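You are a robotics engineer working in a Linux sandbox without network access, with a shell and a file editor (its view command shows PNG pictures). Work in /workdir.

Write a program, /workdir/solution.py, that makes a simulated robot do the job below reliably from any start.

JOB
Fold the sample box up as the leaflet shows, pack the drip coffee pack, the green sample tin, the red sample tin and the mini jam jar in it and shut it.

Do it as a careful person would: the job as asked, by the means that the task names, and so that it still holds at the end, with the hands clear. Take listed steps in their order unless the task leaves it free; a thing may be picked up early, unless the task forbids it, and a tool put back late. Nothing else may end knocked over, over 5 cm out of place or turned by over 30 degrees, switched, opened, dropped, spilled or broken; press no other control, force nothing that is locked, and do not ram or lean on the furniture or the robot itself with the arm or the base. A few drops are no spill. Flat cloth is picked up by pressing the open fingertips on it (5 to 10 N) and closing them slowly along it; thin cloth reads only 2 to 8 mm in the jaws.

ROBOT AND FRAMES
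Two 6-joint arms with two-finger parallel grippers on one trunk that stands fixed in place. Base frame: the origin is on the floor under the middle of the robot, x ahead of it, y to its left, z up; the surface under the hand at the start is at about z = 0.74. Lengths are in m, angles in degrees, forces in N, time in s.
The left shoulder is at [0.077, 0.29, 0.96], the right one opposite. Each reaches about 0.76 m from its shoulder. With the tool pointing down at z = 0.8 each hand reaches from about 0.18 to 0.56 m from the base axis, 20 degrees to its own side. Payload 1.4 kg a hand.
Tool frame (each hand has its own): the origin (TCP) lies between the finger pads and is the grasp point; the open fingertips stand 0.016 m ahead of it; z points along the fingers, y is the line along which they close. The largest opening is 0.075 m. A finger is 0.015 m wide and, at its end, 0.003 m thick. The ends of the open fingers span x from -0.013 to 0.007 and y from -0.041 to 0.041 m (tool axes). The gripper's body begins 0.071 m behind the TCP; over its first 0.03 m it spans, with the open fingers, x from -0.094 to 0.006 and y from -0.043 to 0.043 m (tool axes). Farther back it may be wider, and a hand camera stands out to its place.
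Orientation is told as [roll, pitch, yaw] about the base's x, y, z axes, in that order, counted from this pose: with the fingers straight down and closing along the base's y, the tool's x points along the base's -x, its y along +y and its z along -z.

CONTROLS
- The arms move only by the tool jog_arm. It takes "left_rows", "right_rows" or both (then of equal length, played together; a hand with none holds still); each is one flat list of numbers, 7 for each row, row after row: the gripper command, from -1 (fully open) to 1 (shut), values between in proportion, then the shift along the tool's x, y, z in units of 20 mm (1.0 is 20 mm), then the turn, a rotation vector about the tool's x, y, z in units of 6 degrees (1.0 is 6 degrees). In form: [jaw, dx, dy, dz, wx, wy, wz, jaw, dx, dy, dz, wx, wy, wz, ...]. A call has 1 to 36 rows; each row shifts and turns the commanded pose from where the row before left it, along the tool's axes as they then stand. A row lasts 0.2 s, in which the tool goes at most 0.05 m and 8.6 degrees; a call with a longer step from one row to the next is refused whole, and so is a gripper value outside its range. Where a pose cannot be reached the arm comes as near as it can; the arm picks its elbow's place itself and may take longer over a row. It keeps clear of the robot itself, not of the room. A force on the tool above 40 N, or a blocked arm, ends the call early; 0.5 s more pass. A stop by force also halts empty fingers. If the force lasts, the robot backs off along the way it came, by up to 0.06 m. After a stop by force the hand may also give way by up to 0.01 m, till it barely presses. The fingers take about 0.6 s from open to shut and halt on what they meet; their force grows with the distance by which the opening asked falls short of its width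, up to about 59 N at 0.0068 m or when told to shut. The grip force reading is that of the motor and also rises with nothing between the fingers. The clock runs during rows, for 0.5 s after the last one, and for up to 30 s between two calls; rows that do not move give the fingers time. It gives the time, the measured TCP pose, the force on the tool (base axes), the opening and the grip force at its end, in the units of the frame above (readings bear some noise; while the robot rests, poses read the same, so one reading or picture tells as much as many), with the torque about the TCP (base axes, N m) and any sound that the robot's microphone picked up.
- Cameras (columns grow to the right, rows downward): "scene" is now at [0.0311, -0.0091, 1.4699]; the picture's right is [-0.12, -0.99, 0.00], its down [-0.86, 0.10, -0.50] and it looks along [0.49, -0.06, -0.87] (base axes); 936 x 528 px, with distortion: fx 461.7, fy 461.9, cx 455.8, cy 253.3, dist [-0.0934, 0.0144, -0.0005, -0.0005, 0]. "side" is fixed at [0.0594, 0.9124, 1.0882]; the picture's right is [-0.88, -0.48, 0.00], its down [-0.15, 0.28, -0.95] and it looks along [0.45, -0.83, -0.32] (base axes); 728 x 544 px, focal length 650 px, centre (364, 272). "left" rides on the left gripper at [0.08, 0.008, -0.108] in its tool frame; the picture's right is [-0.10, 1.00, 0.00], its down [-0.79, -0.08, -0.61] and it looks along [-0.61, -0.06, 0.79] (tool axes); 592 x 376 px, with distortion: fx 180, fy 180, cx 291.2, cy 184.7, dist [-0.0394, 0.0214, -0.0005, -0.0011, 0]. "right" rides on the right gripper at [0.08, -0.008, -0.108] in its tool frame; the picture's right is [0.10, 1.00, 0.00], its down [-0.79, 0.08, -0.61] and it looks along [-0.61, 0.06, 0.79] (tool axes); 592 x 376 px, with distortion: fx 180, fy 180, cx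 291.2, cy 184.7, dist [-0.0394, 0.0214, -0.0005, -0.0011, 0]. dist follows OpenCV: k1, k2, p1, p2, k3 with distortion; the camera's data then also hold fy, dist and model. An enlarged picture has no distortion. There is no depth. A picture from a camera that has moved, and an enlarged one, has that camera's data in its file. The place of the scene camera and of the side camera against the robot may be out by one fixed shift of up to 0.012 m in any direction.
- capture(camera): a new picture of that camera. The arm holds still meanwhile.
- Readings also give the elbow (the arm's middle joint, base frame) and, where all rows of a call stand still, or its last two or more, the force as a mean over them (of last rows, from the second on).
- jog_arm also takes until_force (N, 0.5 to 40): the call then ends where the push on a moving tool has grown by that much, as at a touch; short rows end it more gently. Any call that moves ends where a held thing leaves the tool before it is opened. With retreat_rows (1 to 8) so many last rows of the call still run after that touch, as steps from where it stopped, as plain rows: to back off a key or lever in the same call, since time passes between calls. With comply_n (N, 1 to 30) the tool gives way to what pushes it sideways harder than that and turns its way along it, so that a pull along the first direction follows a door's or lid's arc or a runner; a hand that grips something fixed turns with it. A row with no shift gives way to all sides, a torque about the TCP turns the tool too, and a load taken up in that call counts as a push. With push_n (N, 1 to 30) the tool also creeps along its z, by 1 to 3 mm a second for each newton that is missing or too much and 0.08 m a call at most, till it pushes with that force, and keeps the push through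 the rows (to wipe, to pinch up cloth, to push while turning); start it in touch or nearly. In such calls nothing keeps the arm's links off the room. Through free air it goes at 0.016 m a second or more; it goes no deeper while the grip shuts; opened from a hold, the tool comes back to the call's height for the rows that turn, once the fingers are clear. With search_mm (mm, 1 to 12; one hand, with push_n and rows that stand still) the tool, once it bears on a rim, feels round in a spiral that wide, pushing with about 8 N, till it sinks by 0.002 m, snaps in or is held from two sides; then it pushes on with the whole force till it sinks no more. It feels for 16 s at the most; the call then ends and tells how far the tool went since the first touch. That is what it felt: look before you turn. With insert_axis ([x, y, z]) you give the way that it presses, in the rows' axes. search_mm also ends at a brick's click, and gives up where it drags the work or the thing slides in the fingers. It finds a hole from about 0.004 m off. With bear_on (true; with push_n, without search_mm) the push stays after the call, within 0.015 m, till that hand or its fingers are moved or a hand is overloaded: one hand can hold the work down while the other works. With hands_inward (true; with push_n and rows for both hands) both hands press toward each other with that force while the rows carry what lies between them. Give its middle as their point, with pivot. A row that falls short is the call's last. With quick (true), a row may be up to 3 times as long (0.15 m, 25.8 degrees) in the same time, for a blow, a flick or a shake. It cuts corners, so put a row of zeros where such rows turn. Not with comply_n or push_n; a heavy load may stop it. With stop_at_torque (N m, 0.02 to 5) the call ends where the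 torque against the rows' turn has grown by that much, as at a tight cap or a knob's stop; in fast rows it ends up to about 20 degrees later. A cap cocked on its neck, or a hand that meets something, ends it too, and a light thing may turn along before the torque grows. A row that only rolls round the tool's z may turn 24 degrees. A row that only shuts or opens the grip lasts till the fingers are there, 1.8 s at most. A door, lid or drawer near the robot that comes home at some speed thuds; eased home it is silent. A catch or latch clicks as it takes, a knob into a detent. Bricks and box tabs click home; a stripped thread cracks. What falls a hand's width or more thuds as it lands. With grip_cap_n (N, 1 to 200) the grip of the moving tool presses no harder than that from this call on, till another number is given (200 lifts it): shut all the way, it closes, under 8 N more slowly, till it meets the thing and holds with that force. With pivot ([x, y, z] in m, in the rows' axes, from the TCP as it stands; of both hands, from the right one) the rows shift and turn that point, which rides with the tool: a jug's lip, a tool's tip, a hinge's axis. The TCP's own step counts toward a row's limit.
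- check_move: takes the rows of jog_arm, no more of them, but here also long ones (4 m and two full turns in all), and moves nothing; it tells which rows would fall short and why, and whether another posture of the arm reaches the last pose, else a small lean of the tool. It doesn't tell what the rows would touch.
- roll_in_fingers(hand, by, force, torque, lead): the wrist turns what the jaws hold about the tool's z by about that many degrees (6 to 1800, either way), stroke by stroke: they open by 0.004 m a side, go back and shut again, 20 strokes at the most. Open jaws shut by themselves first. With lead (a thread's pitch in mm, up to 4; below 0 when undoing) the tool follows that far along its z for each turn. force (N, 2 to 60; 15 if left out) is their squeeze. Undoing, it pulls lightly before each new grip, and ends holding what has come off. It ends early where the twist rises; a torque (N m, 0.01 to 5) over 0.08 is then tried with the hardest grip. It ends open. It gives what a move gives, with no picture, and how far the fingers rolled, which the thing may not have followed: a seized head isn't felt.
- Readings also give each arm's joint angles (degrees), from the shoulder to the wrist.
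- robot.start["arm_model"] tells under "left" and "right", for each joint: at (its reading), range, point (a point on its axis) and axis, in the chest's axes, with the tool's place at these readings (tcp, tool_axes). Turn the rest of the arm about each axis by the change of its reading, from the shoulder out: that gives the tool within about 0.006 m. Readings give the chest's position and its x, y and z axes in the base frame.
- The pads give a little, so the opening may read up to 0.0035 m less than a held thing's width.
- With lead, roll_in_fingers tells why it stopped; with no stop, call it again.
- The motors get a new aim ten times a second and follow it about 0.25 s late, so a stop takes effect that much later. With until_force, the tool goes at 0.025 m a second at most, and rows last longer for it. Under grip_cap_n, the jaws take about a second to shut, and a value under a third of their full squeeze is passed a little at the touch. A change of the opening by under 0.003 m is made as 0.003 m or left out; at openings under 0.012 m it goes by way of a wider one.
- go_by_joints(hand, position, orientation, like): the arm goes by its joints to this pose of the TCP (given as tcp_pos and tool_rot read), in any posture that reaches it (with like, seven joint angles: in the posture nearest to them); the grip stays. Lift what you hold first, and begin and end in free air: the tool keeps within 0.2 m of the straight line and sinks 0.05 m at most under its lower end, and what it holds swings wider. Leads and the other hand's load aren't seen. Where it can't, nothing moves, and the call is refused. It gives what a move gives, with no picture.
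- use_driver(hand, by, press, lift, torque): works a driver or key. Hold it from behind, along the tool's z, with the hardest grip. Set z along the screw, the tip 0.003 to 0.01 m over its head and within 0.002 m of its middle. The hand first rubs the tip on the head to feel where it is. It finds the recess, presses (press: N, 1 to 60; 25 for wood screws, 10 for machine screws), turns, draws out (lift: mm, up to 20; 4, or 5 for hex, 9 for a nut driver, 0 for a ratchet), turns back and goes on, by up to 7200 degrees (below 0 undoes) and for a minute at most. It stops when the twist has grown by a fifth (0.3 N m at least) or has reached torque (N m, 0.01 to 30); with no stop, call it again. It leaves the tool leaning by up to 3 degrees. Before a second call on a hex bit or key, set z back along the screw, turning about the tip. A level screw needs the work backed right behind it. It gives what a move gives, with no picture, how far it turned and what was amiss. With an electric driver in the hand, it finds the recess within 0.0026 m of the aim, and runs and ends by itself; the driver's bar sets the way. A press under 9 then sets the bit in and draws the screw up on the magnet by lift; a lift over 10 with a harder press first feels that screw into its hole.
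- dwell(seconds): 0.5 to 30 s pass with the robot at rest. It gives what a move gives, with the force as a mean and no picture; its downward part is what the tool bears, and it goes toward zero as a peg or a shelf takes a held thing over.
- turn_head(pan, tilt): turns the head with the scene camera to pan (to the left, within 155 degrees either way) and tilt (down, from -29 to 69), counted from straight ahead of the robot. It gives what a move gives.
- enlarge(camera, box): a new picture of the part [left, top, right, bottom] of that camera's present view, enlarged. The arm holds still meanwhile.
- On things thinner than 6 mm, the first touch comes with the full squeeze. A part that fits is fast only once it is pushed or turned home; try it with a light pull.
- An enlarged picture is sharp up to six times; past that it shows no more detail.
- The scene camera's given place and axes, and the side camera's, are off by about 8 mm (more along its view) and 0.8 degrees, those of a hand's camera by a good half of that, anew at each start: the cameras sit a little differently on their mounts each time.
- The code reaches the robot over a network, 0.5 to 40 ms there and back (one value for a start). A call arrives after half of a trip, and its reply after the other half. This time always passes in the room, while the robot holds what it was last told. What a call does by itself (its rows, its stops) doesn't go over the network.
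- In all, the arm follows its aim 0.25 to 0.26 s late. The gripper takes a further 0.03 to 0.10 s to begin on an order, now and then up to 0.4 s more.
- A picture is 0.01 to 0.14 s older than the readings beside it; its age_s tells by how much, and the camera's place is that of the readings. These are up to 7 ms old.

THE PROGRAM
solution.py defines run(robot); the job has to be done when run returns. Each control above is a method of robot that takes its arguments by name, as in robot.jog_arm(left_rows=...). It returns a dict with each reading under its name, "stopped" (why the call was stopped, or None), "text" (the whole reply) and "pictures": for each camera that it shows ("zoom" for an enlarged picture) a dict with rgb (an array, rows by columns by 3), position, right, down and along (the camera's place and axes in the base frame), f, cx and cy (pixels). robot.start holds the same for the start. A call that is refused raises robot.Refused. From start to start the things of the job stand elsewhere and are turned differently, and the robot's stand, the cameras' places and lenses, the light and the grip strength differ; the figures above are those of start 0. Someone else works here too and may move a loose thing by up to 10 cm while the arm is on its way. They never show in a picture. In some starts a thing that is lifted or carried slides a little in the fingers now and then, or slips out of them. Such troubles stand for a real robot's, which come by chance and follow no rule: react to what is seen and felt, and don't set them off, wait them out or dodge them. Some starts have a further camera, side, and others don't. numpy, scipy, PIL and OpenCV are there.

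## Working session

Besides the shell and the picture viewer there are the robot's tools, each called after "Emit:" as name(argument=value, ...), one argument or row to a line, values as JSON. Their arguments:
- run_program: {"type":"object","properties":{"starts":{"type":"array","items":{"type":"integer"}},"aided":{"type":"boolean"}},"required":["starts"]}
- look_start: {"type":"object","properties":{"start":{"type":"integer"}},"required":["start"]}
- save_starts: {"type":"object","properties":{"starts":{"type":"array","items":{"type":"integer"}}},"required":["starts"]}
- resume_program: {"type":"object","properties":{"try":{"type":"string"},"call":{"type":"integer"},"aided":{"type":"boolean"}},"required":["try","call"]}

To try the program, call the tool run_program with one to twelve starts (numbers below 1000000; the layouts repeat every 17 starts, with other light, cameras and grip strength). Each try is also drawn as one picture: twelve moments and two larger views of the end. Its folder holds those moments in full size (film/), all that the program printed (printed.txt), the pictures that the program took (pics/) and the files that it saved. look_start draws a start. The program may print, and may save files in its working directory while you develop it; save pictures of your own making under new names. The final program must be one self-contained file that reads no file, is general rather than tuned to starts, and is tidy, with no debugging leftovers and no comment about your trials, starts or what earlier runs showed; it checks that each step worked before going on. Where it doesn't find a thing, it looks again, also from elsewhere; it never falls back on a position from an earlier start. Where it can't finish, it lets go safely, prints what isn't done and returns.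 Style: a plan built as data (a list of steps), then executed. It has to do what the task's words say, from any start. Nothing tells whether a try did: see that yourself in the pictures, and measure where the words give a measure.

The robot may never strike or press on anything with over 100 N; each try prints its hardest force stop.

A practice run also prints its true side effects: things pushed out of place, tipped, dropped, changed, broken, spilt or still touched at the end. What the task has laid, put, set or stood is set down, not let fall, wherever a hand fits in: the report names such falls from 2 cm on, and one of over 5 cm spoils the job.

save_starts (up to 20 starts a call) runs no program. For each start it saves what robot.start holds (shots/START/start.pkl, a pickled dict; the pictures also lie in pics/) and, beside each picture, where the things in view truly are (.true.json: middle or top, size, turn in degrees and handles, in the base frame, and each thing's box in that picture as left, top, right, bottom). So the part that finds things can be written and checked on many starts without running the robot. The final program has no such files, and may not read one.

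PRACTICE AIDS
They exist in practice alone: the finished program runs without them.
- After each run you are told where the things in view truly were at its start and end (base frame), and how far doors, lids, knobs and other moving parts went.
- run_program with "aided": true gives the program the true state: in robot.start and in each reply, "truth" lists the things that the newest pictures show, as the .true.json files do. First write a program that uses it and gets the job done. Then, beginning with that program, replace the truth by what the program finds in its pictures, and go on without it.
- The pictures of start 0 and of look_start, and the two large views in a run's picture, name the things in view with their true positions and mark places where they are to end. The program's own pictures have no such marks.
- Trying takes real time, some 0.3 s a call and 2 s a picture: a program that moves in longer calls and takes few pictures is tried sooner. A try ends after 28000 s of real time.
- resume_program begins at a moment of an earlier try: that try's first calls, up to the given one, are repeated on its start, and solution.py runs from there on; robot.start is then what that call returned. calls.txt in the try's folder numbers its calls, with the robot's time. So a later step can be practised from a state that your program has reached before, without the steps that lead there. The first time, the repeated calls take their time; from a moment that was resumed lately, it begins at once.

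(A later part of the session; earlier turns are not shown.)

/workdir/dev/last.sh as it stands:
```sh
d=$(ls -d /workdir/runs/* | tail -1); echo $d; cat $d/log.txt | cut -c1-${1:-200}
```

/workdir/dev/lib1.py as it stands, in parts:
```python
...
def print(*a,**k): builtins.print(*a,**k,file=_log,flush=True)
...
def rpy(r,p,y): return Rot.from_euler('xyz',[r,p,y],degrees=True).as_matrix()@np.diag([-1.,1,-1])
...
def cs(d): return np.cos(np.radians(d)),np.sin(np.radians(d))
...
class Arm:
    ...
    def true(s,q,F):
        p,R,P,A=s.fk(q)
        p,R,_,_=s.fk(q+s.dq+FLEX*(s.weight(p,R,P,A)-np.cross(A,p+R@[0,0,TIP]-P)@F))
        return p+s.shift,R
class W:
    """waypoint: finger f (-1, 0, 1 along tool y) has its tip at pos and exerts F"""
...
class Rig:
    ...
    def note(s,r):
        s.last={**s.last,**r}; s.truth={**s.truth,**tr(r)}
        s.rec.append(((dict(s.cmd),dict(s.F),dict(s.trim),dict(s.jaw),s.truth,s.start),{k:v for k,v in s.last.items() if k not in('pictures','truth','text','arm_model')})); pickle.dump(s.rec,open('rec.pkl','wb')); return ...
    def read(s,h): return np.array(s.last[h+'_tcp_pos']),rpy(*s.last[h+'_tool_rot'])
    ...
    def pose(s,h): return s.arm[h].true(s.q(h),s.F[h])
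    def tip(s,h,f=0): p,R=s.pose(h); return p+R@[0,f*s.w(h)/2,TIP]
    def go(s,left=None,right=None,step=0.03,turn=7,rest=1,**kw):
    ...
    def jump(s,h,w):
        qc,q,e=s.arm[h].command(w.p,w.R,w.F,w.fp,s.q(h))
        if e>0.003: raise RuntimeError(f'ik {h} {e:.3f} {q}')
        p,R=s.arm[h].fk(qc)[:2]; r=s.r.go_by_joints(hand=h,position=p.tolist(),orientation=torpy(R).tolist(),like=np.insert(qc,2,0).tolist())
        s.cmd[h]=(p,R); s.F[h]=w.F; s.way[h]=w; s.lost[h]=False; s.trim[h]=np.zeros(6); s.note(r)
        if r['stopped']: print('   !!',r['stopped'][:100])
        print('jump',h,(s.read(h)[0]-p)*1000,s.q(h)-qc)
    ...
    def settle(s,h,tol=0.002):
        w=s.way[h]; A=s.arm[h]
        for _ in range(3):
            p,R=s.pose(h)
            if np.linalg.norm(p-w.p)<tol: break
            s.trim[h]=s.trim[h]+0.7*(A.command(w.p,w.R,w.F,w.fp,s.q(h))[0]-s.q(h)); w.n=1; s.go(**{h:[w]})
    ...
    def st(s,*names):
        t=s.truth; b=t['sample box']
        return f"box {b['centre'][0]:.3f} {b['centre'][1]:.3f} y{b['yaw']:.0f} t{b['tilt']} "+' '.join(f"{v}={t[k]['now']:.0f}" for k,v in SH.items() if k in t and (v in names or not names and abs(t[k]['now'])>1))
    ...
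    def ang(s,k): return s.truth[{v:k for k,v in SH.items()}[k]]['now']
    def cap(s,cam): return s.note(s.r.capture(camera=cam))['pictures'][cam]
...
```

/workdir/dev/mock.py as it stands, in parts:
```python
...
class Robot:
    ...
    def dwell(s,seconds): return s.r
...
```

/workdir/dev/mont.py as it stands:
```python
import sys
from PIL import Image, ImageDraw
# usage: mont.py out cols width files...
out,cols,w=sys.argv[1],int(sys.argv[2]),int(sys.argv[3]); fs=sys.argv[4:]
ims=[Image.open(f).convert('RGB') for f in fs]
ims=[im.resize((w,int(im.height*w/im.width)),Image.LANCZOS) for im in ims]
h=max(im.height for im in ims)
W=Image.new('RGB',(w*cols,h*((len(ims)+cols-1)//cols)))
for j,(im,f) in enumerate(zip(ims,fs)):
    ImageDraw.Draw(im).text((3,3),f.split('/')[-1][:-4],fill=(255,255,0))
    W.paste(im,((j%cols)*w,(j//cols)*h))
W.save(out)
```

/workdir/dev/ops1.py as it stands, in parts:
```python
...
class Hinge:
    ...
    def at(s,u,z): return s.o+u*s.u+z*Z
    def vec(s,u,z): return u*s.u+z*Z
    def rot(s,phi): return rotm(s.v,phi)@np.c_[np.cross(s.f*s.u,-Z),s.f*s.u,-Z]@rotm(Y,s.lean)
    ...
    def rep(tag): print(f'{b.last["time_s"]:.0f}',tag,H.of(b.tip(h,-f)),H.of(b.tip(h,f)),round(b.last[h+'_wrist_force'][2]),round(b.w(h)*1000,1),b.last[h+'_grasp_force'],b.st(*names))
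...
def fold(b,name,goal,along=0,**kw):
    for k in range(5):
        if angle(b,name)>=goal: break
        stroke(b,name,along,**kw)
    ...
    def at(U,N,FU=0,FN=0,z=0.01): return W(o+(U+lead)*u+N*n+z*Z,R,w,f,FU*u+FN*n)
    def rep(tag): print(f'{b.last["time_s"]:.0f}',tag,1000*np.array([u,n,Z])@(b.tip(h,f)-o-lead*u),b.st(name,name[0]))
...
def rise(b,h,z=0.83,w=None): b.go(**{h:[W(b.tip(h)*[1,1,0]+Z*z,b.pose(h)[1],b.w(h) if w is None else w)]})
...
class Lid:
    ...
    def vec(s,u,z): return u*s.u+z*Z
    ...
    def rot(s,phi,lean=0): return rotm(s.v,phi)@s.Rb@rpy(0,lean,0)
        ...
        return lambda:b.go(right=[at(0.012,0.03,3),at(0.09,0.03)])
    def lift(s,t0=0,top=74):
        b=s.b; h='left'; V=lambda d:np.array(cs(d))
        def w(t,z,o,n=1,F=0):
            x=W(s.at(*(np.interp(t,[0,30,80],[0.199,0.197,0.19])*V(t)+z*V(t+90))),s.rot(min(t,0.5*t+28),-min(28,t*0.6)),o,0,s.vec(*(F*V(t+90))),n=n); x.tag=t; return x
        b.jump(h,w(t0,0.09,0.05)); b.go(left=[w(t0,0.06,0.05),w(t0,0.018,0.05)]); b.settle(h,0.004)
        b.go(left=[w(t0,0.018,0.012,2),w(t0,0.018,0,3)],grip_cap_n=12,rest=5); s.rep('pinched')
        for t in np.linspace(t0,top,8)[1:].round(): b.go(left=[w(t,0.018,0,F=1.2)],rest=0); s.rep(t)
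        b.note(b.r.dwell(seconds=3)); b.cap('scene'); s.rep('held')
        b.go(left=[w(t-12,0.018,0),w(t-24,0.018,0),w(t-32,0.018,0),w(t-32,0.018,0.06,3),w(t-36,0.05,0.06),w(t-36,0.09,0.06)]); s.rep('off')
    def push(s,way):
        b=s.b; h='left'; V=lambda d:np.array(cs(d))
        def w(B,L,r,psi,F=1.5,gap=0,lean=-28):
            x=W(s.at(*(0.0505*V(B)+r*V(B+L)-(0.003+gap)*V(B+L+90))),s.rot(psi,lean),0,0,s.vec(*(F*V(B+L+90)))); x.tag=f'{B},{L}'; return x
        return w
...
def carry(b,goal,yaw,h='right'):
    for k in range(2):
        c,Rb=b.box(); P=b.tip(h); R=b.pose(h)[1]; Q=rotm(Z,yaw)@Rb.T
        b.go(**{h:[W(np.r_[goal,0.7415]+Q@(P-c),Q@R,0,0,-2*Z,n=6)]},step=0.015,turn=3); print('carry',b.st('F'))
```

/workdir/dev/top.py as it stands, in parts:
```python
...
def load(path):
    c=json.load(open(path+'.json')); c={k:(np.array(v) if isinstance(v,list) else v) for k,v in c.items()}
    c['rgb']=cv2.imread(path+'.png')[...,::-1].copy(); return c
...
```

```bash
cd /workdir; ls runs/082_start12 runs/082_start12/pics; cat runs/082_start12/log.txt | head -40; ls runs | head -20; ls runs/00*/pics | head -60; python3 -c "
import pickle
d=pickle.load(open('shots/12/start.pkl','rb'))
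print(d['text'][:3000])
import json,glob
for f in glob.glob('shots/12/pics/*scene*.true.json'):
    for t in json.load(open(f)): print(t)
"
```

```text
runs/082_start12:
calls.txt
film
film.png
log.txt
pics
printed.txt
rec.pkl
solution.py

runs/082_start12/pics:
562_right.json
562_right.png
570_side.json
570_side.png
578_side.json
578_side.png
580_scene.json
580_scene.png
581_right.json
581_right.png
resumed /workdir/runs/081_start12/rec.pkl (0.10000000000002274, 17)
820 ready [-79.  85.] [-79.  85.] [ 3. -2.] 0 0.381 0.034 y-19 t0 L=90 R=89 LBe=94 RBe=94 B=91 Lid=68 Fl=72 LW=90 RW=87
     right [-100.   74.] [90.6, 68.4, 71.9, 90.5, 87.1]
821 pushed [-79.  85.] [-79.  85.] [ 3. -2.] 0 0.381 0.034 y-19 t0 L=90 R=89 LBe=94 RBe=94 B=90 Lid=69 Fl=130 LW=90 RW=87
     right [-58.  76.] [90.5, 68.6, 129.7, 90.5, 87.1]
822 73 [-82.  79.] [-82.  79.] [ 3. -1.] 0 0.381 0.034 y-19 t0 L=90 R=89 LBe=94 RBe=94 B=91 Lid=73 Fl=131 LW=90 RW=87
     right [-59.  65.] [90.6, 73.3, 131.2, 90.5, 87.3]
823 79 [-84.  72.] [-84.  72.] [4. 1.] 0 0.381 0.033 y-19 t0 L=90 R=89 LBe=94 RBe=94 B=91 Lid=78 Fl=132 LW=90 RW=87
     right [-61.  55.] [90.6, 78.4, 131.7, 90.5, 87.3]
825 out [-84.  72.] [-84.  72.] [4. 1.] 0 0.381 0.033 y-19 t0 L=90 R=89 LBe=94 RBe=94 B=91 Lid=79 Fl=97 LW=90 RW=87
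     right [-158.   99.] [90.6, 78.6, 97.2, 90.5, 87.4]
826 (85, 2.5) [-93.  60.] [-93.  60.] [ 6. -2.] 0 0.381 0.033 y-19 t0 L=90 R=89 LBe=94 RBe=94 B=91 Lid=87 Fl=93 LW=90 RW=88
     right [-158.   98.] [90.6, 87.3, 92.7, 90.5, 87.7]
827 (90, 4) [-93.  52.] [-93.  52.] [ 7. -1.] 0 0.381 0.033 y-19 t0 L=90 R=89 LBe=94 RBe=94 B=91 Lid=92 Fl=89 LW=90 RW=88
     right [-158.   98.] [90.6, 91.9, 89.4, 90.5, 87.9]
828 (90, 10) [-94.  52.] [-94.  52.] [ 6. -1.] 0 0.381 0.033 y-19 t0 L=90 R=89 LBe=94 RBe=94 B=91 Lid=92 Fl=89 LW=90 RW=88
     right [-158.   99.] [90.6, 92.0, 89.4, 90.5, 87.9]
829 (90, 18) [-93.  52.] [-93.  52.] [ 7. -1.] 0 0.381 0.033 y-19 t0 L=90 R=89 LBe=94 RBe=94 B=91 Lid=92 Fl=89 LW=90 RW=88
     right [-158.   99.] [90.6, 92.0, 89.3, 90.5, 87.9]
838 held [-93.  52.] [-93.  52.] [ 7. -1.] 0 0.381 0.033 y-19 t0 L=90 R=89 LBe=94 RBe=94 B=91 Lid=92 Fl=89 LW=90 RW=88
     right [-158.   99.] [90.6, 92.0, 89.0, 90.5, 87.9]
840 off [-97. 119.] [-97. 119.] [ 3. -5.] 0 0.381 0.033 y-19 t0 L=90 R=89 LBe=94 RBe=94 B=83 Lid=65 Fl=89 LW=90 RW=88
     right [-158.   99.] [83.4, 64.8, 89.1, 90.5, 87.6]
848 later [-98. 119.] [-98. 119.] [ 2. -5.] 0 0.381 0.033 y-19 t0 L=90 R=89 LBe=94 RBe=94 B=83 Lid=65 Fl=89 LW=90 RW=88
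     right [-158.   99.] [83.3, 64.7, 89.1, 90.5, 87.6]
002_start0
003_start1
004_start12
005_start12
006_start4
007_start4
008_start4
009_start4
010_start4
011_start4
012_start16
013_start16
014_start16
015_start16
016_start16
017_start16
018_start16
019_start16
020_start16
021_start12
runs/002_start0/pics:
000_left.json
000_left.png
000_right.json
000_right.png
000_scene.json
000_scene.png
000_side.json
000_side.png
001_zoom.json
001_zoom.png
002_zoom.json
002_zoom.png
003_zoom.json
003_zoom.png
004_zoom.json
004_zoom.png
005_zoom.json
005_zoom.png
008_scene.json
008_scene.png
009_zoom.json
009_zoom.png
010_zoom.json
010_zoom.png

runs/003_start1/pics:
000_left.json
000_left.png
000_right.json
000_right.png
000_scene.json
000_scene.png
000_side.json
000_side.png
002_zoom.json
002_zoom.png
003_zoom.json
003_zoom.png
006_zoom.json
006_zoom.png
007_zoom.json
007_zoom.png
009_zoom.json
009_zoom.png
010_zoom.json
010_zoom.png
012_zoom.json
012_zoom.png
013_zoom.json
013_zoom.png
015_left.json
015_left.png
016_zoom.json
016_zoom.png
018_left.json
018_left.png
019_zoom.json
019_zoom.png

time_s: 0.0
left_tcp_pos: [0.2711, 0.0358, 0.973]
left_tool_rot: [-0.2, -0.3, -0.2]
left_wrist_force: [0.5, 0.3, 0.7]
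left_ft_torque: [0.01, 0.04, -0.02]
left_opening: 0.075
left_grasp_force: 0.1
left_joint angles: [46.1, 20.9, 0.0, 81.4, 77.4, 90.1, 45.9]
left_elbow: [0.139, 0.218, 1.2071]
right_tcp_pos: [0.3304, -0.3347, 0.9514]
right_tool_rot: [0.2, -0.2, 0.4]
right_wrist_force: [0.7, -0.1, -0.4]
right_ft_torque: [0.04, 0.01, -0.03]
right_opening: 0.075
right_grasp_force: 0.1
right_joint angles: [-6.4, 9.8, 0.0, 100.4, 69.6, 89.8, -6.7]
right_elbow: [0.125, -0.3069, 1.22]
chest position: [0.0001, 0.0001, 0.9601]
chest axes: [[1.0, 0.0, 0.0], [0.0, 1.0, 0.0], [0.0, 0.0, 1.0]]
head pan, tilt: [-15.5, 59.6]
time_s
things
```

```bash
cd /workdir; python3 -c "
import json,glob
for f in glob.glob('shots/12/pics/*scene*.true.json'):
    for t in json.load(open(f))['things']: print(t)
"; python3 dev/mont.py m.png 3 600 runs/002_start0/pics/00[1-5]_zoom.png runs/002_start0/pics/009_zoom.png
```

```text
{'name': 'sample box', 'centre': [0.353, 0.104, 0.741], 'size': [0.173, 0.158, 0.003], 'yaw': 1.0, 'tilt': 0, 'foot_top_z': [0.74, 0.743], 'box': [296, 271, 397, 382]}
{'name': 'drip coffee pack', 'centre': [0.291, -0.306, 0.754], 'size': [0.076, 0.05, 0.028], 'yaw': -16.0, 'tilt': 0, 'foot_top_z': [0.74, 0.768], 'box': [549, 271, 585, 315]}
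{'name': 'sample box inside', 'top': [0.353, 0.105, 0.743], 'size': [0.146, 0.121], 'yaw': 1.0}
{'name': 'sample tin', 'centre': [0.35, -0.15, 0.754], 'size': [0.052, 0.052, 0.029], 'yaw': 6.0, 'tilt': 0, 'foot_top_z': [0.74, 0.769], 'box': [463, 270, 491, 302]}
{'name': 'sample tin', 'centre': [0.428, -0.322, 0.754], 'size': [0.052, 0.052, 0.029], 'yaw': -27.0, 'tilt': 0, 'foot_top_z': [0.74, 0.769], 'box': [533, 217, 561, 245]}
{'name': 'mini jam jar', 'centre': [0.236, -0.138, 0.757], 'size': [0.043, 0.043, 0.034], 'yaw': -81.0, 'tilt': 0, 'foot_top_z': [0.74, 0.774], 'box': [477, 329, 503, 358]}
{'name': 'sample box left front ear', 'centre': [0.244, -0.004, 0.741], 'handles': [[0.255, -0.026, 0.741]], 'moves': 'turns', 'axis': [-1.0, -0.02, 0.0], 'pivot': [0.243, 0.026, 0.741], 'now': -0.0, 'shut_open': [90.0, 0.0], 'box': [395, 347, 433, 382]}
{'name': 'sample box left side', 'centre': [0.242, 0.101, 0.741], 'moves': 'turns', 'axis': [-0.02, 1.0, 0.0], 'pivot': [0.267, 0.102, 0.741], 'now': 0.0, 'shut_open': [90.0, 0.0], 'box': [308, 353, 402, 409]}
{'name': 'sample box front wall', 'centre': [0.356, -0.001, 0.741], 'moves': 'turns', 'axis': [-1.0, -0.02, 0.0], 'pivot': [0.355, 0.025, 0.741], 'now': -0.0, 'shut_open': [90.0, 0.0], 'box': [376, 268, 425, 355]}
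{'name': 'sample box wall top', 'centre': [0.356, -0.029, 0.741], 'moves': 'turns', 'axis': [-1.0, -0.02, 0.0], 'pivot': [0.356, -0.025, 0.741], 'now': -0.0, 'shut_open': [90.0, 0.0], 'box': [402, 264, 427, 345]}
{'name': 'sample box inner wall', 'centre': [0.357, -0.057, 0.741], 'handles': [[0.357, -0.074, 0.741]], 'moves': 'turns', 'axis': [-1.0, -0.02, 0.0], 'pivot': [0.356, -0.032, 0.741], 'now': -0.0, 'shut_open': [90.0, 0.0], 'box': [404, 259, 453, 344]}
{'name': 'sample box left back ear', 'centre': [0.24, 0.205, 0.741], 'handles': [[0.249, 0.227, 0.741]], 'moves': 'turns', 'axis': [1.0, 0.02, 0.0], 'pivot': [0.24, 0.177, 0.741], 'now': 0.0, 'shut_open': [90.0, 0.0], 'box': [276, 381, 313, 414]}
{'name': 'sample box back wall', 'centre': [0.351, 0.208, 0.741], 'moves': 'turns', 'axis': [1.0, 0.02, 0.0], 'pivot': [0.352, 0.183, 0.741], 'now': -0.0, 'shut_open': [90.0, 0.0], 'box': [268, 292, 308, 389]}
{'name': 'sample box right front ear', 'centre': [0.467, 0.001, 0.741], 'handles': [[0.463, -0.022, 0.741]], 'moves': 'turns', 'axis': [-1.0, -0.02, 0.0], 'pivot': [0.467, 0.03, 0.741], 'now': -0.0, 'shut_open': [90.0, 0.0], 'box': [376, 247, 403, 269]}
{'name': 'sample box right side', 'centre': [0.465, 0.106, 0.741], 'moves': 'turns', 'axis': [0.02, -1.0, 0.0], 'pivot': [0.44, 0.105, 0.741], 'now': 0.0, 'shut_open': [90.0, 0.0]}
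{'name': 'sample box right back ear', 'centre': [0.463, 0.21, 0.741], 'handles': [[0.458, 0.231, 0.741]], 'moves': 'turns', 'axis': [1.0, 0.02, 0.0], 'pivot': [0.464, 0.182, 0.741], 'now': 0.0, 'shut_open': [90.0, 0.0], 'box': [266, 271, 293, 299]}
```

View /workdir/m.png

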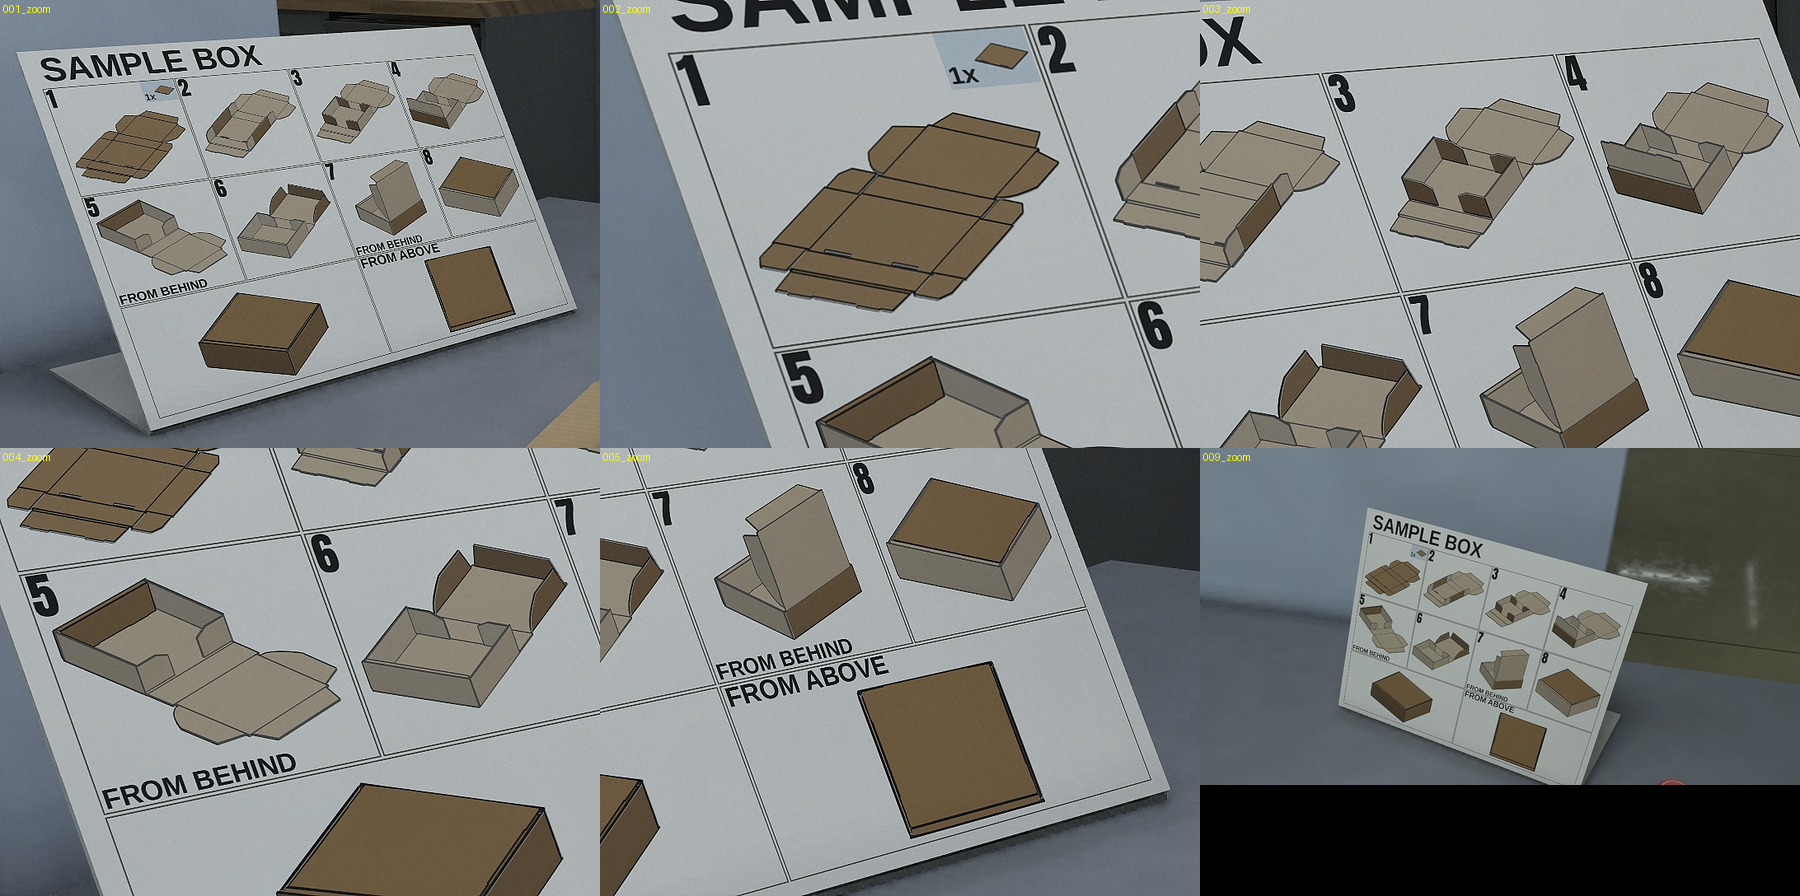

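View /workdir/runs/082_start12/pics/580_scene.png

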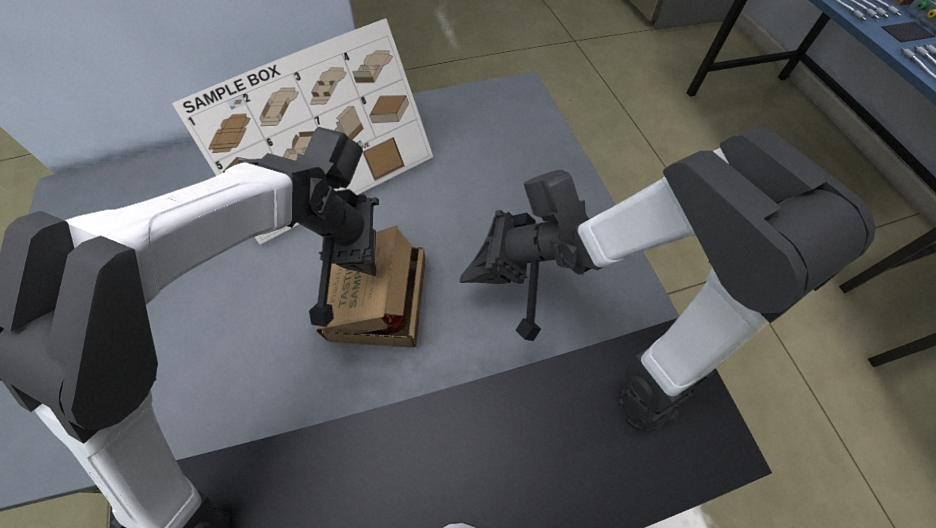

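```bash
cd /workdir; for r in 068 069 070 071 072 075 077 081; do echo "== $r"; sed -n '/^def run/,$p' runs/${r}_start12/solution.py; done; grep -v "^jump" runs/070_start12/log.txt | cut -c1-150 | head -40
```

```text
== 068
def run(robot):
    b=Rig(robot,'/workdir/runs/021_start12/cal.pkl')
    s=Front(b); h,H=s.h,s.H; H.lean=-15; f=H.f
    def at(z,psi,w,n=1,Fz=0): return W(H.at(0.003,z),H.rot(-psi),w,f,H.vec(0,-Fz),n=n)
    def rep(t): s.rep(t); print('     ',[round(b.ang(k),1) for k in ('F','T','I')],b.last[h+'_wrist_force'])
    b.go(**{h:[at(0.014,-4,0.03,3)]}); rep('open')
    for cap in (5,):
        b.go(**{h:[at(0.014,-4,0.014,2),at(0.014,-4,0.0,3)]},grip_cap_n=cap,rest=8); rep(f'shut {cap}')
    b.note(b.r.dwell(seconds=3)); rep('dwell')
    for cap in (9,14):
        if heard(b): break
        b.go(**{h:[at(0.014,-4,0.0,3)]},grip_cap_n=cap,rest=4); rep(f'shut {cap}')
    for Fz in (5,10,15):
        if heard(b): break
        b.go(**{h:[at(0.012,-4,0.0,3,Fz)]},grip_cap_n=cap,rest=4); rep(f'down {Fz}')
    b.go(**{h:[at(0.012,-4,0.0,3,0)]},grip_cap_n=5,rest=8); rep(f'light')
    b.note(b.r.dwell(seconds=3)); rep('dwell')
    b.go(**{h:[at(0.008,-4,0.013,3)]}); rep('open')
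    b.go(**{h:[at(0.008,-4,0.03,3)]}); rep('open')
== 069
def run(robot):
    b=Rig(robot,'/workdir/runs/021_start12/cal.pkl')
    s=Front(b); h,H=s.h,s.H; H.lean=-15; f=H.f
    def at(z,psi,w,n=1,Fz=0): return W(H.at(0.003,z),H.rot(-psi),w,f,H.vec(0,-Fz),n=n)
    def rep(t): s.rep(t); print('     ',[round(b.ang(k),1) for k in ('F','T','I')],b.last[h+'_wrist_force'])
    for cap in (5,12,20):
        b.go(**{h:[at(0.026,-2,0.025,3)]}); rep('open')
        b.go(**{h:[at(0.026,-2,0.014,2),at(0.026,-2,0.0,3)]},grip_cap_n=cap,rest=8); rep(f'shut {cap}')
        for z in (0.02,0.012,0.004):
            b.go(**{h:[at(z,-2,0.0,4,min(30,1.8*b.last[h+'_grasp_force']))]},grip_cap_n=cap,rest=2); rep(f'down {z}')
            if heard(b): break
        if heard(b): break
        b.go(**{h:[at(0.006,-2,0.0,3)]},grip_cap_n=cap); rep('relax')
    b.go(**{h:[at(0.008,-4,0.03,3)]}); rep('open')
== 070
def run(robot):
    b=Rig(robot,'/workdir/runs/021_start12/cal.pkl')
    b.play({'right':[[0.2,0,0,0,0,0,0]]},grip_cap_n=200)
    rise(b,'right',0.83); park(b,'right')
    b.go(left=[W(b.tip('left'),b.pose('left')[1],b.w('left'))]); rise(b,'left',0.84)
    b.jump('left',W((0.4,0.39,0.85),rpy(0,0,0))); b.cap('left'); b.cap('scene'); print(b.st())
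    for n in ('RW','LW','Fl'):
        b.lost['left']=True
        fold(b,n,72,hold=5); rise(b,'left',0.84)
    park(b,'left'); b.cap('scene'); print(b.st())
== 071
def run(robot):
    b=Rig(robot,'/workdir/runs/021_start12/cal.pkl')
    b.jump('left',W((0.39,0.2,0.87),rpy(0,0,-79))); b.cap('left')
    drag(b,'left',(0,0.0),(0.43,0.11),0,N=10)
    b.lost['left']=True; b.cap('scene')
    fold(b,'LW',72,hold=5); rise(b,'left',0.84); b.cap('scene'); print(b.st())
    s=Lid(b); s.hold(); s.lift(); b.cap('side')
== 072
def run(robot):
    b=Rig(robot,'/workdir/runs/021_start12/cal.pkl')
    rise(b,'left',0.93)
    set_ear(b,'RBe'); set_ear(b,'LBe',12); rise(b,'left',0.9)
    park(b,'left'); b.cap('scene'); b.cap('side'); print(b.st())
== 075
def run(robot):
    b=Rig(robot,'/workdir/runs/021_start12/cal.pkl')
    carry(b,(0.385,0.06),-18)
    b.grip('right',0.03); rise(b,'right',0.84); b.lost['right']=True
    rel=hold(b,'right',(0,-0.045),rpy(0,-20,90),w=0.04,N=12)
    b.lost['left']=True
    set_ear(b,'RBe'); park(b,'left'); rel(); b.cap('scene')
    pack(b,(0.35,-0.15),60,0.052,(0.04,0.033),90,15)
    pack(b,(0.291,-0.306),-16,0.05,(-0.034,0.035),0,8)
    pack(b,(0.428,-0.322),30,0.052,(-0.036,-0.022),90,15)
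    pack(b,(0.236,-0.138),60,0.043,(0.036,-0.022),90,15)
    park(b,'right'); b.cap('scene'); b.cap('side'); print(b.st())
== 077
def run(robot):
    b=Rig(robot,'/workdir/runs/021_start12/cal.pkl')
    pack(b,(0.291,-0.306),-16,0.05,(-0.034,0.035),0,8,lean=-3)
    pack(b,(0.236,-0.138),80,0.043,(0.036,-0.024),90,15,lean=-10)
    b.cap('scene'); s=Lid(b); s.hold(); s.lift(11)
    park(b,'left'); b.cap('scene'); b.cap('side'); print(b.st())
== 081
def run(robot):
    b=Rig(robot,'/workdir/runs/021_start12/cal.pkl'); s=Lid(b); h='left'; w=s.push(None); V=lambda d:np.array(cs(d))
    def est():
        t=b.truth['lid']; c,Rb=b.box(); p=Rb.T@(np.array(t['centre'])-c); L=b.ang('Lid')
        return min(range(-5,100),key=lambda B:np.linalg.norm([0.079,0]+0.0505*V(B)+0.074*V(B+L)-p[1:]))
    P=b.tip('right'); R=b.pose('right')[1]; b.go(right=[W(P,R,0,0,-10*Z+1.5*s.u)])
    b.jump(h,W(s.at(0.24,0.08),s.rot(-48,-28),0.004))
    b.go(left=[W(s.at(0.22,0.03),s.rot(-48,-28),0),w(5,15,0.12,-48,0,0.022)]); s.rep('under')
    for v in [(10,22,.118,-50,1.5,.012),(15,32,.11,-52,1.7,.004),(27,35,.095,-54,2),(42,36,.065,-54,2.7),(58,34,.04,-52,3.3),(75,32,.035,-48,3.5),(90,32,.035,-45,3.8)]:
        b.go(left=[w(*v)],rest=1); s.rep(v[:2]); print('   B',est())
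    b.note(robot.dwell(seconds=4))
    for v in [(90,34,.07,-42,2.2),(90,40,.105,-40,1.6)]:
        b.go(left=[w(*v)],rest=1); s.rep(v[:2]); print('   B',est())
    b.go(right=[W(P,R,0),W(P,R,0.025,n=3),W(P+0.055*Z,R,0.025),W(P+0.065*Z-0.06*s.u,R,0.004)]); s.rep('released'); print('   B',est())
    for v in [(90,50,.105,-35,1.6),(90,60,.105,-30,1.7),(90,68,.105,-28,1.7)]:
        b.go(left=[w(*v)],rest=1); s.rep(v[:2]); print('   B',est())
    b.cap('side'); b.cap('scene'); b.cap('right')
resumed /workdir/runs/069_start12/rec.pkl (0.0, 4)
box 0.401 0.173 y1 t0 L=89 R=89 LFe=90 RFe=90 LBe=66 RBe=60 F=90 T=80 I=100
347 RW press 28 [-29.4   2.3] [44.7 -1.2] 25 74.2 0.1 box 0.401 0.173 y1 t0 RW=0
348 shut 74 [-26.2   2. ] [42.6 -1. ] 24 68.8 4.8 box 0.401 0.174 y1 t0 RW=0
   !! stopped in row 13 (left hand): the arm was blocked (hand on something outside); the commanded pose i
352 roll 71 61 [-27.1   4.9] [14.  39.1] 2 53.4 0.1 box 0.402 0.174 y1 t0 RW=6
356 off [-34.6   7.8] [40.3 10.5] 2 75.0 0.1 box 0.401 0.173 y2 t0 RW=6
360 RW press 28 [-29.8   2.6] [44.8 -0.7] 25 74.6 0.0 box 0.401 0.173 y2 t0 RW=6
362 shut 73 [-27.8   1.5] [42.6 -1.2] 23 70.4 9.7 box 0.401 0.173 y2 t0 RW=7
   !! stopped in row 13 (left hand): the arm was blocked; the commanded pose is now the measured one
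366 roll 79 58 [-24.4   5.5] [13.8 38.2] 4 50.2 0.0 box 0.397 0.171 y3 t0 RW=34
369 off [-31.6   9.7] [43.3 12.2] 1 75.0 0.1 box 0.396 0.171 y3 t0 RW=34
374 RW press 35 [-35.9   2.6] [39.1  3.7] 26 75.0 0.1 box 0.396 0.171 y3 t0 RW=34
376 shut 73 [-35.7   2.9] [37.9  4. ] 23 73.6 8.9 box 0.396 0.171 y3 t0 RW=34
   !! stopped in row 14 (left hand): the arm was blocked (hand on something outside); the commanded pose i
379 roll 115 40 [-32.2   7.6] [-7.6 28.4] 2 32.2 0.4 box 0.388 0.166 y8 t0 RW=79
383 off [-45.6   7.6] [29.4  8.3] 1 75.0 0.1 box 0.385 0.163 y9 t0 RW=61
387 RW press 45 [-46.4   2.7] [27.4 14.6] 26 74.8 0.1 box 0.385 0.163 y9 t0 RW=61
389 shut 74 [-47.2   2.6] [20.5 12.8] 24 68.4 0.0 box 0.385 0.163 y9 t0 RW=70
393 roll 115 48 [-51.5   1.9] [-19.5  27.2] 23 40.8 0.0 box 0.385 0.163 y9 t0 RW=124
395 close 33 [-50.9   1.6] [-31.2  17.3] 24 25.2 0.0 box 0.385 0.163 y9 t0 RW=149
400 held [-50.8   1.6] [-31.1  17.3] 24 25.2 0.0 box 0.385 0.163 y9 t0 RW=149
404 off [-50.5   8.6] [23.5 20.7] -1 75.0 0.0 box 0.385 0.163 y9 t0 RW=86
411 LW press 28 [-22.9   2.2] [51.8 -0.2] 26 74.8 0.1 box 0.385 0.163 y9 t0 LW=0
412 shut 67 [-21.1   2.2] [44.4 -0.4] 21 65.6 12.6 box 0.384 0.163 y10 t0 LW=0
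   !! row 1 (row 1: the arm would meet the robot's body; short by 0.006 m and 3.0 degrees)
413 roll 64 58 [-17.6   0.8] [48.   0.3] 20 65.6 12.8 box 0.384 0.163 y10 t0 LW=2
   !! row 10 (row 10: the arm would meet the robot's body; short by 0.01 m and 4.0 degrees)
416 off [-14.   -2.1] [59.3 13. ] 28 74.8 0.0 box 0.384 0.163 y10 t0 LW=2
   !! row 5 (row 5: the arm would meet the robot's body; short by 0.004 m and 1.0 degrees)
419 LW press 28 [-23.2   1. ] [51.5 -1.1] 24 74.8 0.2 box 0.384 0.163 y10 t0 LW=2
   !! row 1 (row 1: the arm would meet the robot's body; short by 0.011 m and 2.0 degrees)
420 shut 67 [-22.3   1.3] [45.3 -1.1] 23 67.6 1.5 box 0.383 0.163 y10 t0 LW=2
   !! row 1 (row 1: the arm would meet the robot's body; short by 0.012 m and 3.0 degrees)
421 roll 66 58 [-20.9   0.9] [44.1 -1.1] 21 65.0 14.2 box 0.383 0.163 y10 t0 LW=2
   !! row 10 (row 10: the arm would meet the robot's body; short by 0.006 m and 3.0 degrees)
423 off [-17.1  -2. ] [56.5  9.7] 31 74.6 0.1 box 0.383 0.163 y10 t0 LW=2
   !! row 5 (row 5: the arm would meet the robot's body; short by 0.009 m and 2.0 degrees)
428 LW press 28 [-22.3   0.5] [52.2 -1.7] 28 74.6 0.0 box 0.383 0.163 y10 t0 LW=2
   !! row 1 (row 1: the arm would meet the robot's body; short by 0.009 m and 2.0 degrees)
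```

```bash
cd /workdir; python3 - <<'E'
import re
s=open('dev/ops1.py').read()
a=s.index("    def lift(s,t0=0,top=74):"); e=s.index("    def push(s,way):")
s=s[:a]+'''    def lift(s,t0=0,top=62):
        b=s.b; h='left'; V=lambda d:np.array(cs(d)); ph=b.ang('Fl')
        def w(t,z,o,n=1,F=0):
            x=W(s.at(*(np.interp(t,[0,30,80],[0.199,0.197,0.19])*V(t)+z*V(t+ph))),s.rot(max(-30,t+ph-90),-min(28,t*0.5)),o,0,s.vec(*(F*V(t+90))),n=n); x.tag=t; return x
        b.jump(h,w(t0,0.09,0.04)); b.go(left=[w(t0,0.06,0.04),w(t0,0.026,0.03)]); b.settle(h,0.004)
        b.go(left=[w(t0,0.026,0.012,2),w(t0,0.026,0,3)],grip_cap_n=12,rest=5); s.rep('pinched')
        for t in np.linspace(t0,top,6)[1:].round(): b.go(left=[w(t,0.026,0,F=1.2)],rest=0); s.rep(t)
        b.note(b.r.dwell(seconds=3)); b.cap('scene'); s.rep('held')
        b.go(left=[w(t-12,0.026,0),w(t-24,0.026,0),w(t-32,0.026,0),w(t-32,0.026,0.06,3),w(t-36,0.06,0.06),w(t-36,0.09,0.06)]); s.rep('off')
'''+s[e:]
open('dev/ops1.py','w').write(s)
E
cat > /tmp/body.py <<'E'
def run(robot):
    b=Rig(robot,'/workdir/runs/021_start12/cal.pkl')
    b.go(left=[W(b.tip('left'),b.pose('left')[1],b.w('left'))]); rise(b,'left',0.84)
    b.jump('left',W((0.4,0.39,0.85),rpy(0,0,0)))
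    H=Hinge(b,'F',-0.04); H.lean=-15; at=lambda z,w,n=1,Fz=0:W(H.at(-0.003,z),H.rot(0),w,0,-Fz*Z,n=n)
    b.go(right=[at(0.012,0.03,2),at(0.012,0.014,2),at(0.012,0,3)],grip_cap_n=20,rest=5)
    carry(b,(0.425,0.12),0)
    P=b.tip('right'); R=b.pose('right')[1]; b.go(right=[W(P,R,0,0,-8*Z)]); b.cap('left'); print(b.st())
    for n in ('RW','LW'):
        b.lost['left']=True
        fold(b,n,76,hold=5,N=15); rise(b,'left',0.84)
    b.lost['left']=True
    fold(b,'Fl',42,N=15,tmax=100); rise(b,'left',0.86); b.cap('scene'); print(b.st())
E
cat dev/lib1.py dev/ops1.py /tmp/body.py > solution.py
```

```text
(no output)
```

Emit:
resume_program(
  try="082_start12",
  call=193,
  aided=true,
)

```text
start 12: the program ran to its end; ended at 539 s after 107 calls; force stops 1, the hardest at 40 N; side effects: sb box front is still touched; sb box inner is still touched; picture: runs/083_start12/film.png
truly, at the start (base frame, m): sample box middle [0.353, 0.104, 0.741], turned 1.0 degrees; drip coffee pack middle [0.291, -0.306, 0.754], turned -16.0 degrees; sample box inside top [0.353, 0.105, 0.743], turned 1.0 degrees; sample tin middle [0.35, -0.15, 0.754], turned 6.0 degrees; sample tin middle [0.428, -0.322, 0.754], turned -27.0 degrees; mini jam jar middle [0.236, -0.138, 0.757], turned -81.0 degrees; sample box left front ear middle [0.244, -0.004, 0.741], turned to -0.0 degrees (shut 90.0, open 0.0); sample box left side middle [0.242, 0.101, 0.741], turned to 0.0 degrees (shut 90.0, open 0.0); sample box front wall middle [0.356, -0.001, 0.741], turned to -0.0 degrees (shut 90.0, open 0.0); sample box wall top middle [0.356, -0.029, 0.741], turned to -0.0 degrees (shut 90.0, open 0.0); sample box inner wall middle [0.357, -0.057, 0.741], turned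 to -0.0 degrees (shut 90.0, open 0.0); sample box left back ear middle [0.24, 0.205, 0.741], turned to 0.0 degrees (shut 90.0, open 0.0); sample box back wall middle [0.351, 0.208, 0.741], turned to -0.0 degrees (shut 90.0, open 0.0); sample box right front ear middle [0.467, 0.001, 0.741], turned to -0.0 degrees (shut 90.0, open 0.0); sample box right side middle [0.465, 0.106, 0.741], turned to 0.0 degrees (shut 90.0, open 0.0); sample box right back ear middle [0.463, 0.21, 0.741], turned to 0.0 degrees (shut 90.0, open 0.0)
truly, at the end (base frame, m): sample box middle [0.412, 0.116, 0.742], turned 4.0 degrees; drip coffee pack middle [0.291, -0.306, 0.754], turned -16.0 degrees; sample box inside top [0.412, 0.117, 0.744], turned 4.0 degrees; sample tin middle [0.35, -0.15, 0.754], turned 6.0 degrees; sample tin middle [0.428, -0.322, 0.754], turned -27.0 degrees; mini jam jar middle [0.236, -0.138, 0.757], turned -81.0 degrees; sample box left front ear middle [0.36, 0.036, 0.769], turned to 89.8 degrees (shut 90.0, open 0.0); sample box front wall middle [0.418, 0.037, 0.769], turned to 90.3 degrees (shut 90.0, open 0.0); sample box inner wall middle [0.417, 0.044, 0.77], turned to 100.3 degrees (shut 90.0, open 0.0); sample box wall top middle [0.417, 0.041, 0.794], turned to 80.2 degrees (shut 90.0, open 0.0); sample box left side middle [0.325, 0.11, 0.768], turned to 88.8 degrees (shut 90.0, open 0.0); sample box right front ear middle [0.475, 0.044, 0.769], turned to 89.8 degrees (shut 90.0, open 0.0); sample box lid flap middle [0.392, 0.406, 0.756], turned to 45.5 degrees (shut 90.0, open 0.0); sample box lid middle [0.398, 0.318, 0.741], turned to -0.0 degrees (shut 90.0, open 0.0); sample box right side middle [0.499, 0.122, 0.768], turned to 88.8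 degrees (shut 90.0, open 0.0); sample box left lid wing middle [0.315, 0.316, 0.761], turned to 86.0 degrees (shut 90.0, open 0.0)
truly, parts that move: sample box left front ear turns from 90 (shut) to 0 (open) degrees: -0 at the start, -3.1 to 125 on the way, 89.8 at the end; sample box left side turns from 90 (shut) to 0 (open) degrees: 0 at the start, 0 to 136 on the way, 88.8 at the end; sample box front wall turns from 90 (shut) to 0 (open) degrees: -0 at the start, -0 to 90.5 on the way, 90.3 at the end; sample box wall top turns from 90 (shut) to 0 (open) degrees: -0 at the start, -0.2 to 97.7 on the way, 80.2 at the end; sample box inner wall turns from 90 (shut) to 0 (open) degrees: -0 at the start, -0 to 110.7 on the way, 100.3 at the end; sample box left back ear turns from 90 (shut) to 0 (open) degrees: 0 at the start, -3 to 130.9 on the way, 66.3 at the end; sample box back wall turns from 90 (shut) to 0 (open) degrees: -0 at the start, -0.2 to 0.5 on the way, 0.5 at the end; sample box right front ear turns from 90 (shut) to 0 (open) degrees: -0 at the start, -1.3 to 121.3 on the way, 89.8 at the end
```

```bash
cd /workdir; sh dev/last.sh 150 | grep -v "^jump" | head -70
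```

```text
/workdir/runs/083_start12
resumed /workdir/runs/070_start12/rec.pkl (0.0, 0)
   !! row 4 (row 4: the arm would meet the other arm; short by 0.024 m and 0.0 degrees)
carry box 0.422 0.125 y1 t0 F=90
carry box 0.422 0.124 y0 t0 F=90
box 0.422 0.124 y0 t0 L=89 R=89 LFe=90 RFe=90 LBe=66 RBe=60 F=90 T=80 I=100
350 RW press 28 [-28.9   3.2] [45.8  0. ] 18 74.8 0.1 box 0.422 0.124 y0 t0 RW=0
352 shut 73 [-24.5   3.1] [44.5  0.8] 17 69.0 14.1 box 0.422 0.124 y0 t0 RW=0
355 roll 70 61 [-26.7   5.3] [14.1 39.4] 13 53.2 0.0 box 0.423 0.124 y0 t0 RW=6
358 off [-31.2   9.8] [43.5 14.1] 0 74.8 0.0 box 0.423 0.124 y0 t0 RW=6
362 RW press 28 [-30.2   3.2] [44.1 -0.4] 17 74.4 0.1 box 0.422 0.124 y0 t0 RW=6
364 shut 74 [-25.6   2.7] [43.3  0.4] 16 69.0 5.5 box 0.423 0.124 y0 t0 RW=7
   !! stopped in row 13 (left hand): the arm was blocked; the commanded pose is now the measured one
367 roll 79 58 [-18.1   9.7] [18.6 42.5] 0 49.2 0.2 box 0.420 0.123 y1 t0 RW=30
370 off [-27.5  12.5] [47.5 14.7] 1 75.0 0.0 box 0.420 0.122 y1 t0 RW=30
375 RW press 33 [-34.8   2.9] [40.2  3.5] 17 75.0 0.1 box 0.420 0.122 y1 t0 RW=30
377 shut 74 [-34.1   3. ] [38.1  4. ] 16 72.2 8.7 box 0.420 0.122 y1 t0 RW=31
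   !! stopped in row 12 (left hand): the arm was blocked; the commanded pose is now the measured one
380 roll 115 39 [-25.    8.1] [ 0.7 30.4] -1 34.0 0.1 box 0.410 0.118 y5 t0 RW=38
383 off [-31.5  13.2] [43.  16.4] 1 74.6 0.1 box 0.411 0.118 y5 t0 RW=38
388 RW press 36 [-33.4   3.1] [41.1  6. ] 19 74.6 0.3 box 0.411 0.118 y4 t0 RW=35
389 shut 70 [-30.2   3.3] [39.7  6.5] 17 70.0 8.4 box 0.411 0.118 y4 t0 RW=36
393 roll 115 38 [-28.8   4.8] [-6.6 23.2] 10 28.8 0.1 box 0.410 0.118 y5 t0 RW=117
   !! stopped in row 7 (left hand): the arm was blocked; the commanded pose is now the measured one
396 close 24 [-17.5  13.6] [-5.4 24.9] 1 16.6 0.7 box 0.409 0.118 y6 t0 RW=112
398 off [-32.3   9. ] [42.7  9.2] 0 75.0 0.1 box 0.409 0.118 y5 t0 RW=71
403 RW press 45 [-46.5   3.1] [26.8 18.3] 20 74.8 0.0 box 0.409 0.118 y5 t0 RW=71
405 shut 69 [-45.3   3.3] [15.9 15.7] 17 62.4 0.0 box 0.409 0.118 y5 t0 RW=80
408 roll 115 48 [-45.9   5.5] [-15.4  30.6] 16 39.6 0.0 box 0.409 0.118 y5 t0 RW=125
410 close 33 [-44.9   4.7] [-24.9  21.2] 15 26.0 0.1 box 0.409 0.118 y5 t0 RW=144
416 held [-44.9   4.7] [-24.9  21.2] 16 26.0 0.1 box 0.409 0.118 y5 t0 RW=144
419 off [-47.5   8.7] [26.  23.6] -2 75.0 0.1 box 0.409 0.118 y5 t0 RW=84
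426 LW press 28 [-24.    2.1] [50.7 -0.2] 20 74.8 0.1 box 0.409 0.119 y5 t0 LW=0
428 shut 68 [-22.3   2.3] [41.6 -0.4] 16 64.0 15.1 box 0.409 0.119 y5 t0 LW=0
431 roll 65 59 [-21.2   5.5] [19.5 39.4] 14 53.0 0.1 box 0.409 0.119 y5 t0 LW=5
434 off [-21.5  12. ] [53.1 17.3] 0 74.8 0.1 box 0.409 0.119 y5 t0 LW=5
436 LW press 28 [-24.5   2.2] [49.9 -0.2] 20 74.4 0.1 box 0.409 0.119 y5 t0 LW=5
439 shut 68 [-23.3   2.5] [41.6 -0.4] 17 65.0 12.0 box 0.409 0.119 y5 t0 LW=5
442 roll 71 57 [-17.3   5.8] [20.2 38.2] 15 49.6 1.0 box 0.410 0.118 y5 t0 LW=60
444 off [-19.   14.2] [55.9 19.2] -1 75.0 0.2 box 0.410 0.118 y4 t0 LW=28
448 LW press 32 [-28.6   1.8] [46.2  3.8] 19 74.8 0.1 box 0.410 0.118 y4 t0 LW=28
450 shut 68 [-27.5   2. ] [42.9  3.3] 17 70.4 9.7 box 0.410 0.118 y5 t0 LW=28
453 roll 101 44 [-6.4  7.1] [19.4 32.5] 14 36.2 8.6 box 0.413 0.116 y3 t0 LW=64
455 close 21 [-4.5 14.3] [14.5 34.6] 18 27.8 12.2 box 0.413 0.116 y3 t0 LW=72
458 off [-3.8 22.3] [70.6 27.4] -2 74.6 0.1 box 0.413 0.116 y4 t0 LW=40
461 LW press 37 [-31.7   2.1] [42.6  6.3] 18 74.4 0.0 box 0.413 0.116 y4 t0 LW=40
463 shut 67 [-27.5   2.6] [33.8  5.5] 17 61.4 5.6 box 0.413 0.116 y4 t0 LW=44
466 roll 115 37 [-24.    5.9] [-1.8 24.9] 14 29.2 0.0 box 0.412 0.116 y4 t0 LW=116
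468 close 23 [-21.9   6.3] [-11.4  15.5] 12 14.0 0.0 box 0.412 0.116 y4 t0 LW=138
474 held [-21.3   5.9] [-9.1 16.8] 15 16.4 0.0 box 0.412 0.116 y4 t0 LW=131
477 off [-24.3  13.3] [50.5 18.2] 0 75.0 0.0 box 0.412 0.116 y4 t0 LW=75
479 LW press 45 [-43.3   2.7] [29.7 18.6] 17 74.8 0.1 box 0.412 0.117 y4 t1 LW=75
481 shut 63 [-41.7   2.9] [16.3 14.9] 16 59.2 0.1 box 0.412 0.116 y4 t1 LW=80
484 roll 115 46 [-42.3   5.6] [-11.9  30.3] 16 39.2 0.2 box 0.412 0.116 y4 t1 LW=121
486 close 31 [-40.3   5.7] [-22.8  20.3] 15 22.8 0.1 box 0.412 0.116 y4 t1 LW=146
492 held [-40.3   5.7] [-22.8  20.3] 15 22.8 0.1 box 0.412 0.116 y4 t1 LW=146
494 off [-40.4  12.6] [32.7 28.3] -1 74.8 0.1 box 0.412 0.117 y4 t1 LW=86
504 Fl press 29 [-28.7   2.9] [45.9  0.7] 18 74.6 0.0 box 0.412 0.117 y4 t1 Fl=0
506 shut 72 [-24.7   2.9] [42.9  0.6] 17 67.6 1.7 box 0.412 0.118 y4 t1 Fl=0
508 roll 71 59 [-23.6   5.6] [16.7 38.7] 14 52.2 0.0 box 0.412 0.118 y4 t1 Fl=11
510 set 44 40 [-24.8   5.3] [ 9.4 33.9] 17 44.6 0.0 box 0.412 0.118 y4 t1 Fl=11
513 off [-25.9   8.3] [48.7 13.7] -1 74.8 0.2 box 0.412 0.118 y4 t1 Fl=11
516 Fl press 30 [-28.6   2.4] [46.2  1.7] 18 74.8 0.2 box 0.412 0.118 y4 t1 Fl=11
518 shut 71 [-28.1   2.7] [42.7  2. ] 17 70.8 10.3 box 0.412 0.118 y4 t1 Fl=11
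521 roll 79 56 [-19.4   5.9] [17.4 37.4] 13 48.4 4.4 box 0.412 0.117 y4 t1 Fl=71
   !! stopped in row 3 (left hand): the held thing left the tool; the commanded pose is now the measured o
523 set 44 40 [-8.4 10. ] [22.9 39.7] 0 43.2 0.0 box 0.412 0.115 y4 t1 Fl=35
525 off [-15.8   8.9] [59.  11.4] -2 74.8 0.0 box 0.412 0.115 y4 t1 Fl=35
530 Fl press 36 [-34.8   2.4] [40.   4.1] 18 74.8 0.1 box 0.412 0.115 y4 t1 Fl=35
532 shut 71 [-33.9   2.7] [36.5  4.1] 16 70.4 9.0 box 0.412 0.116 y4 t1 Fl=35
```

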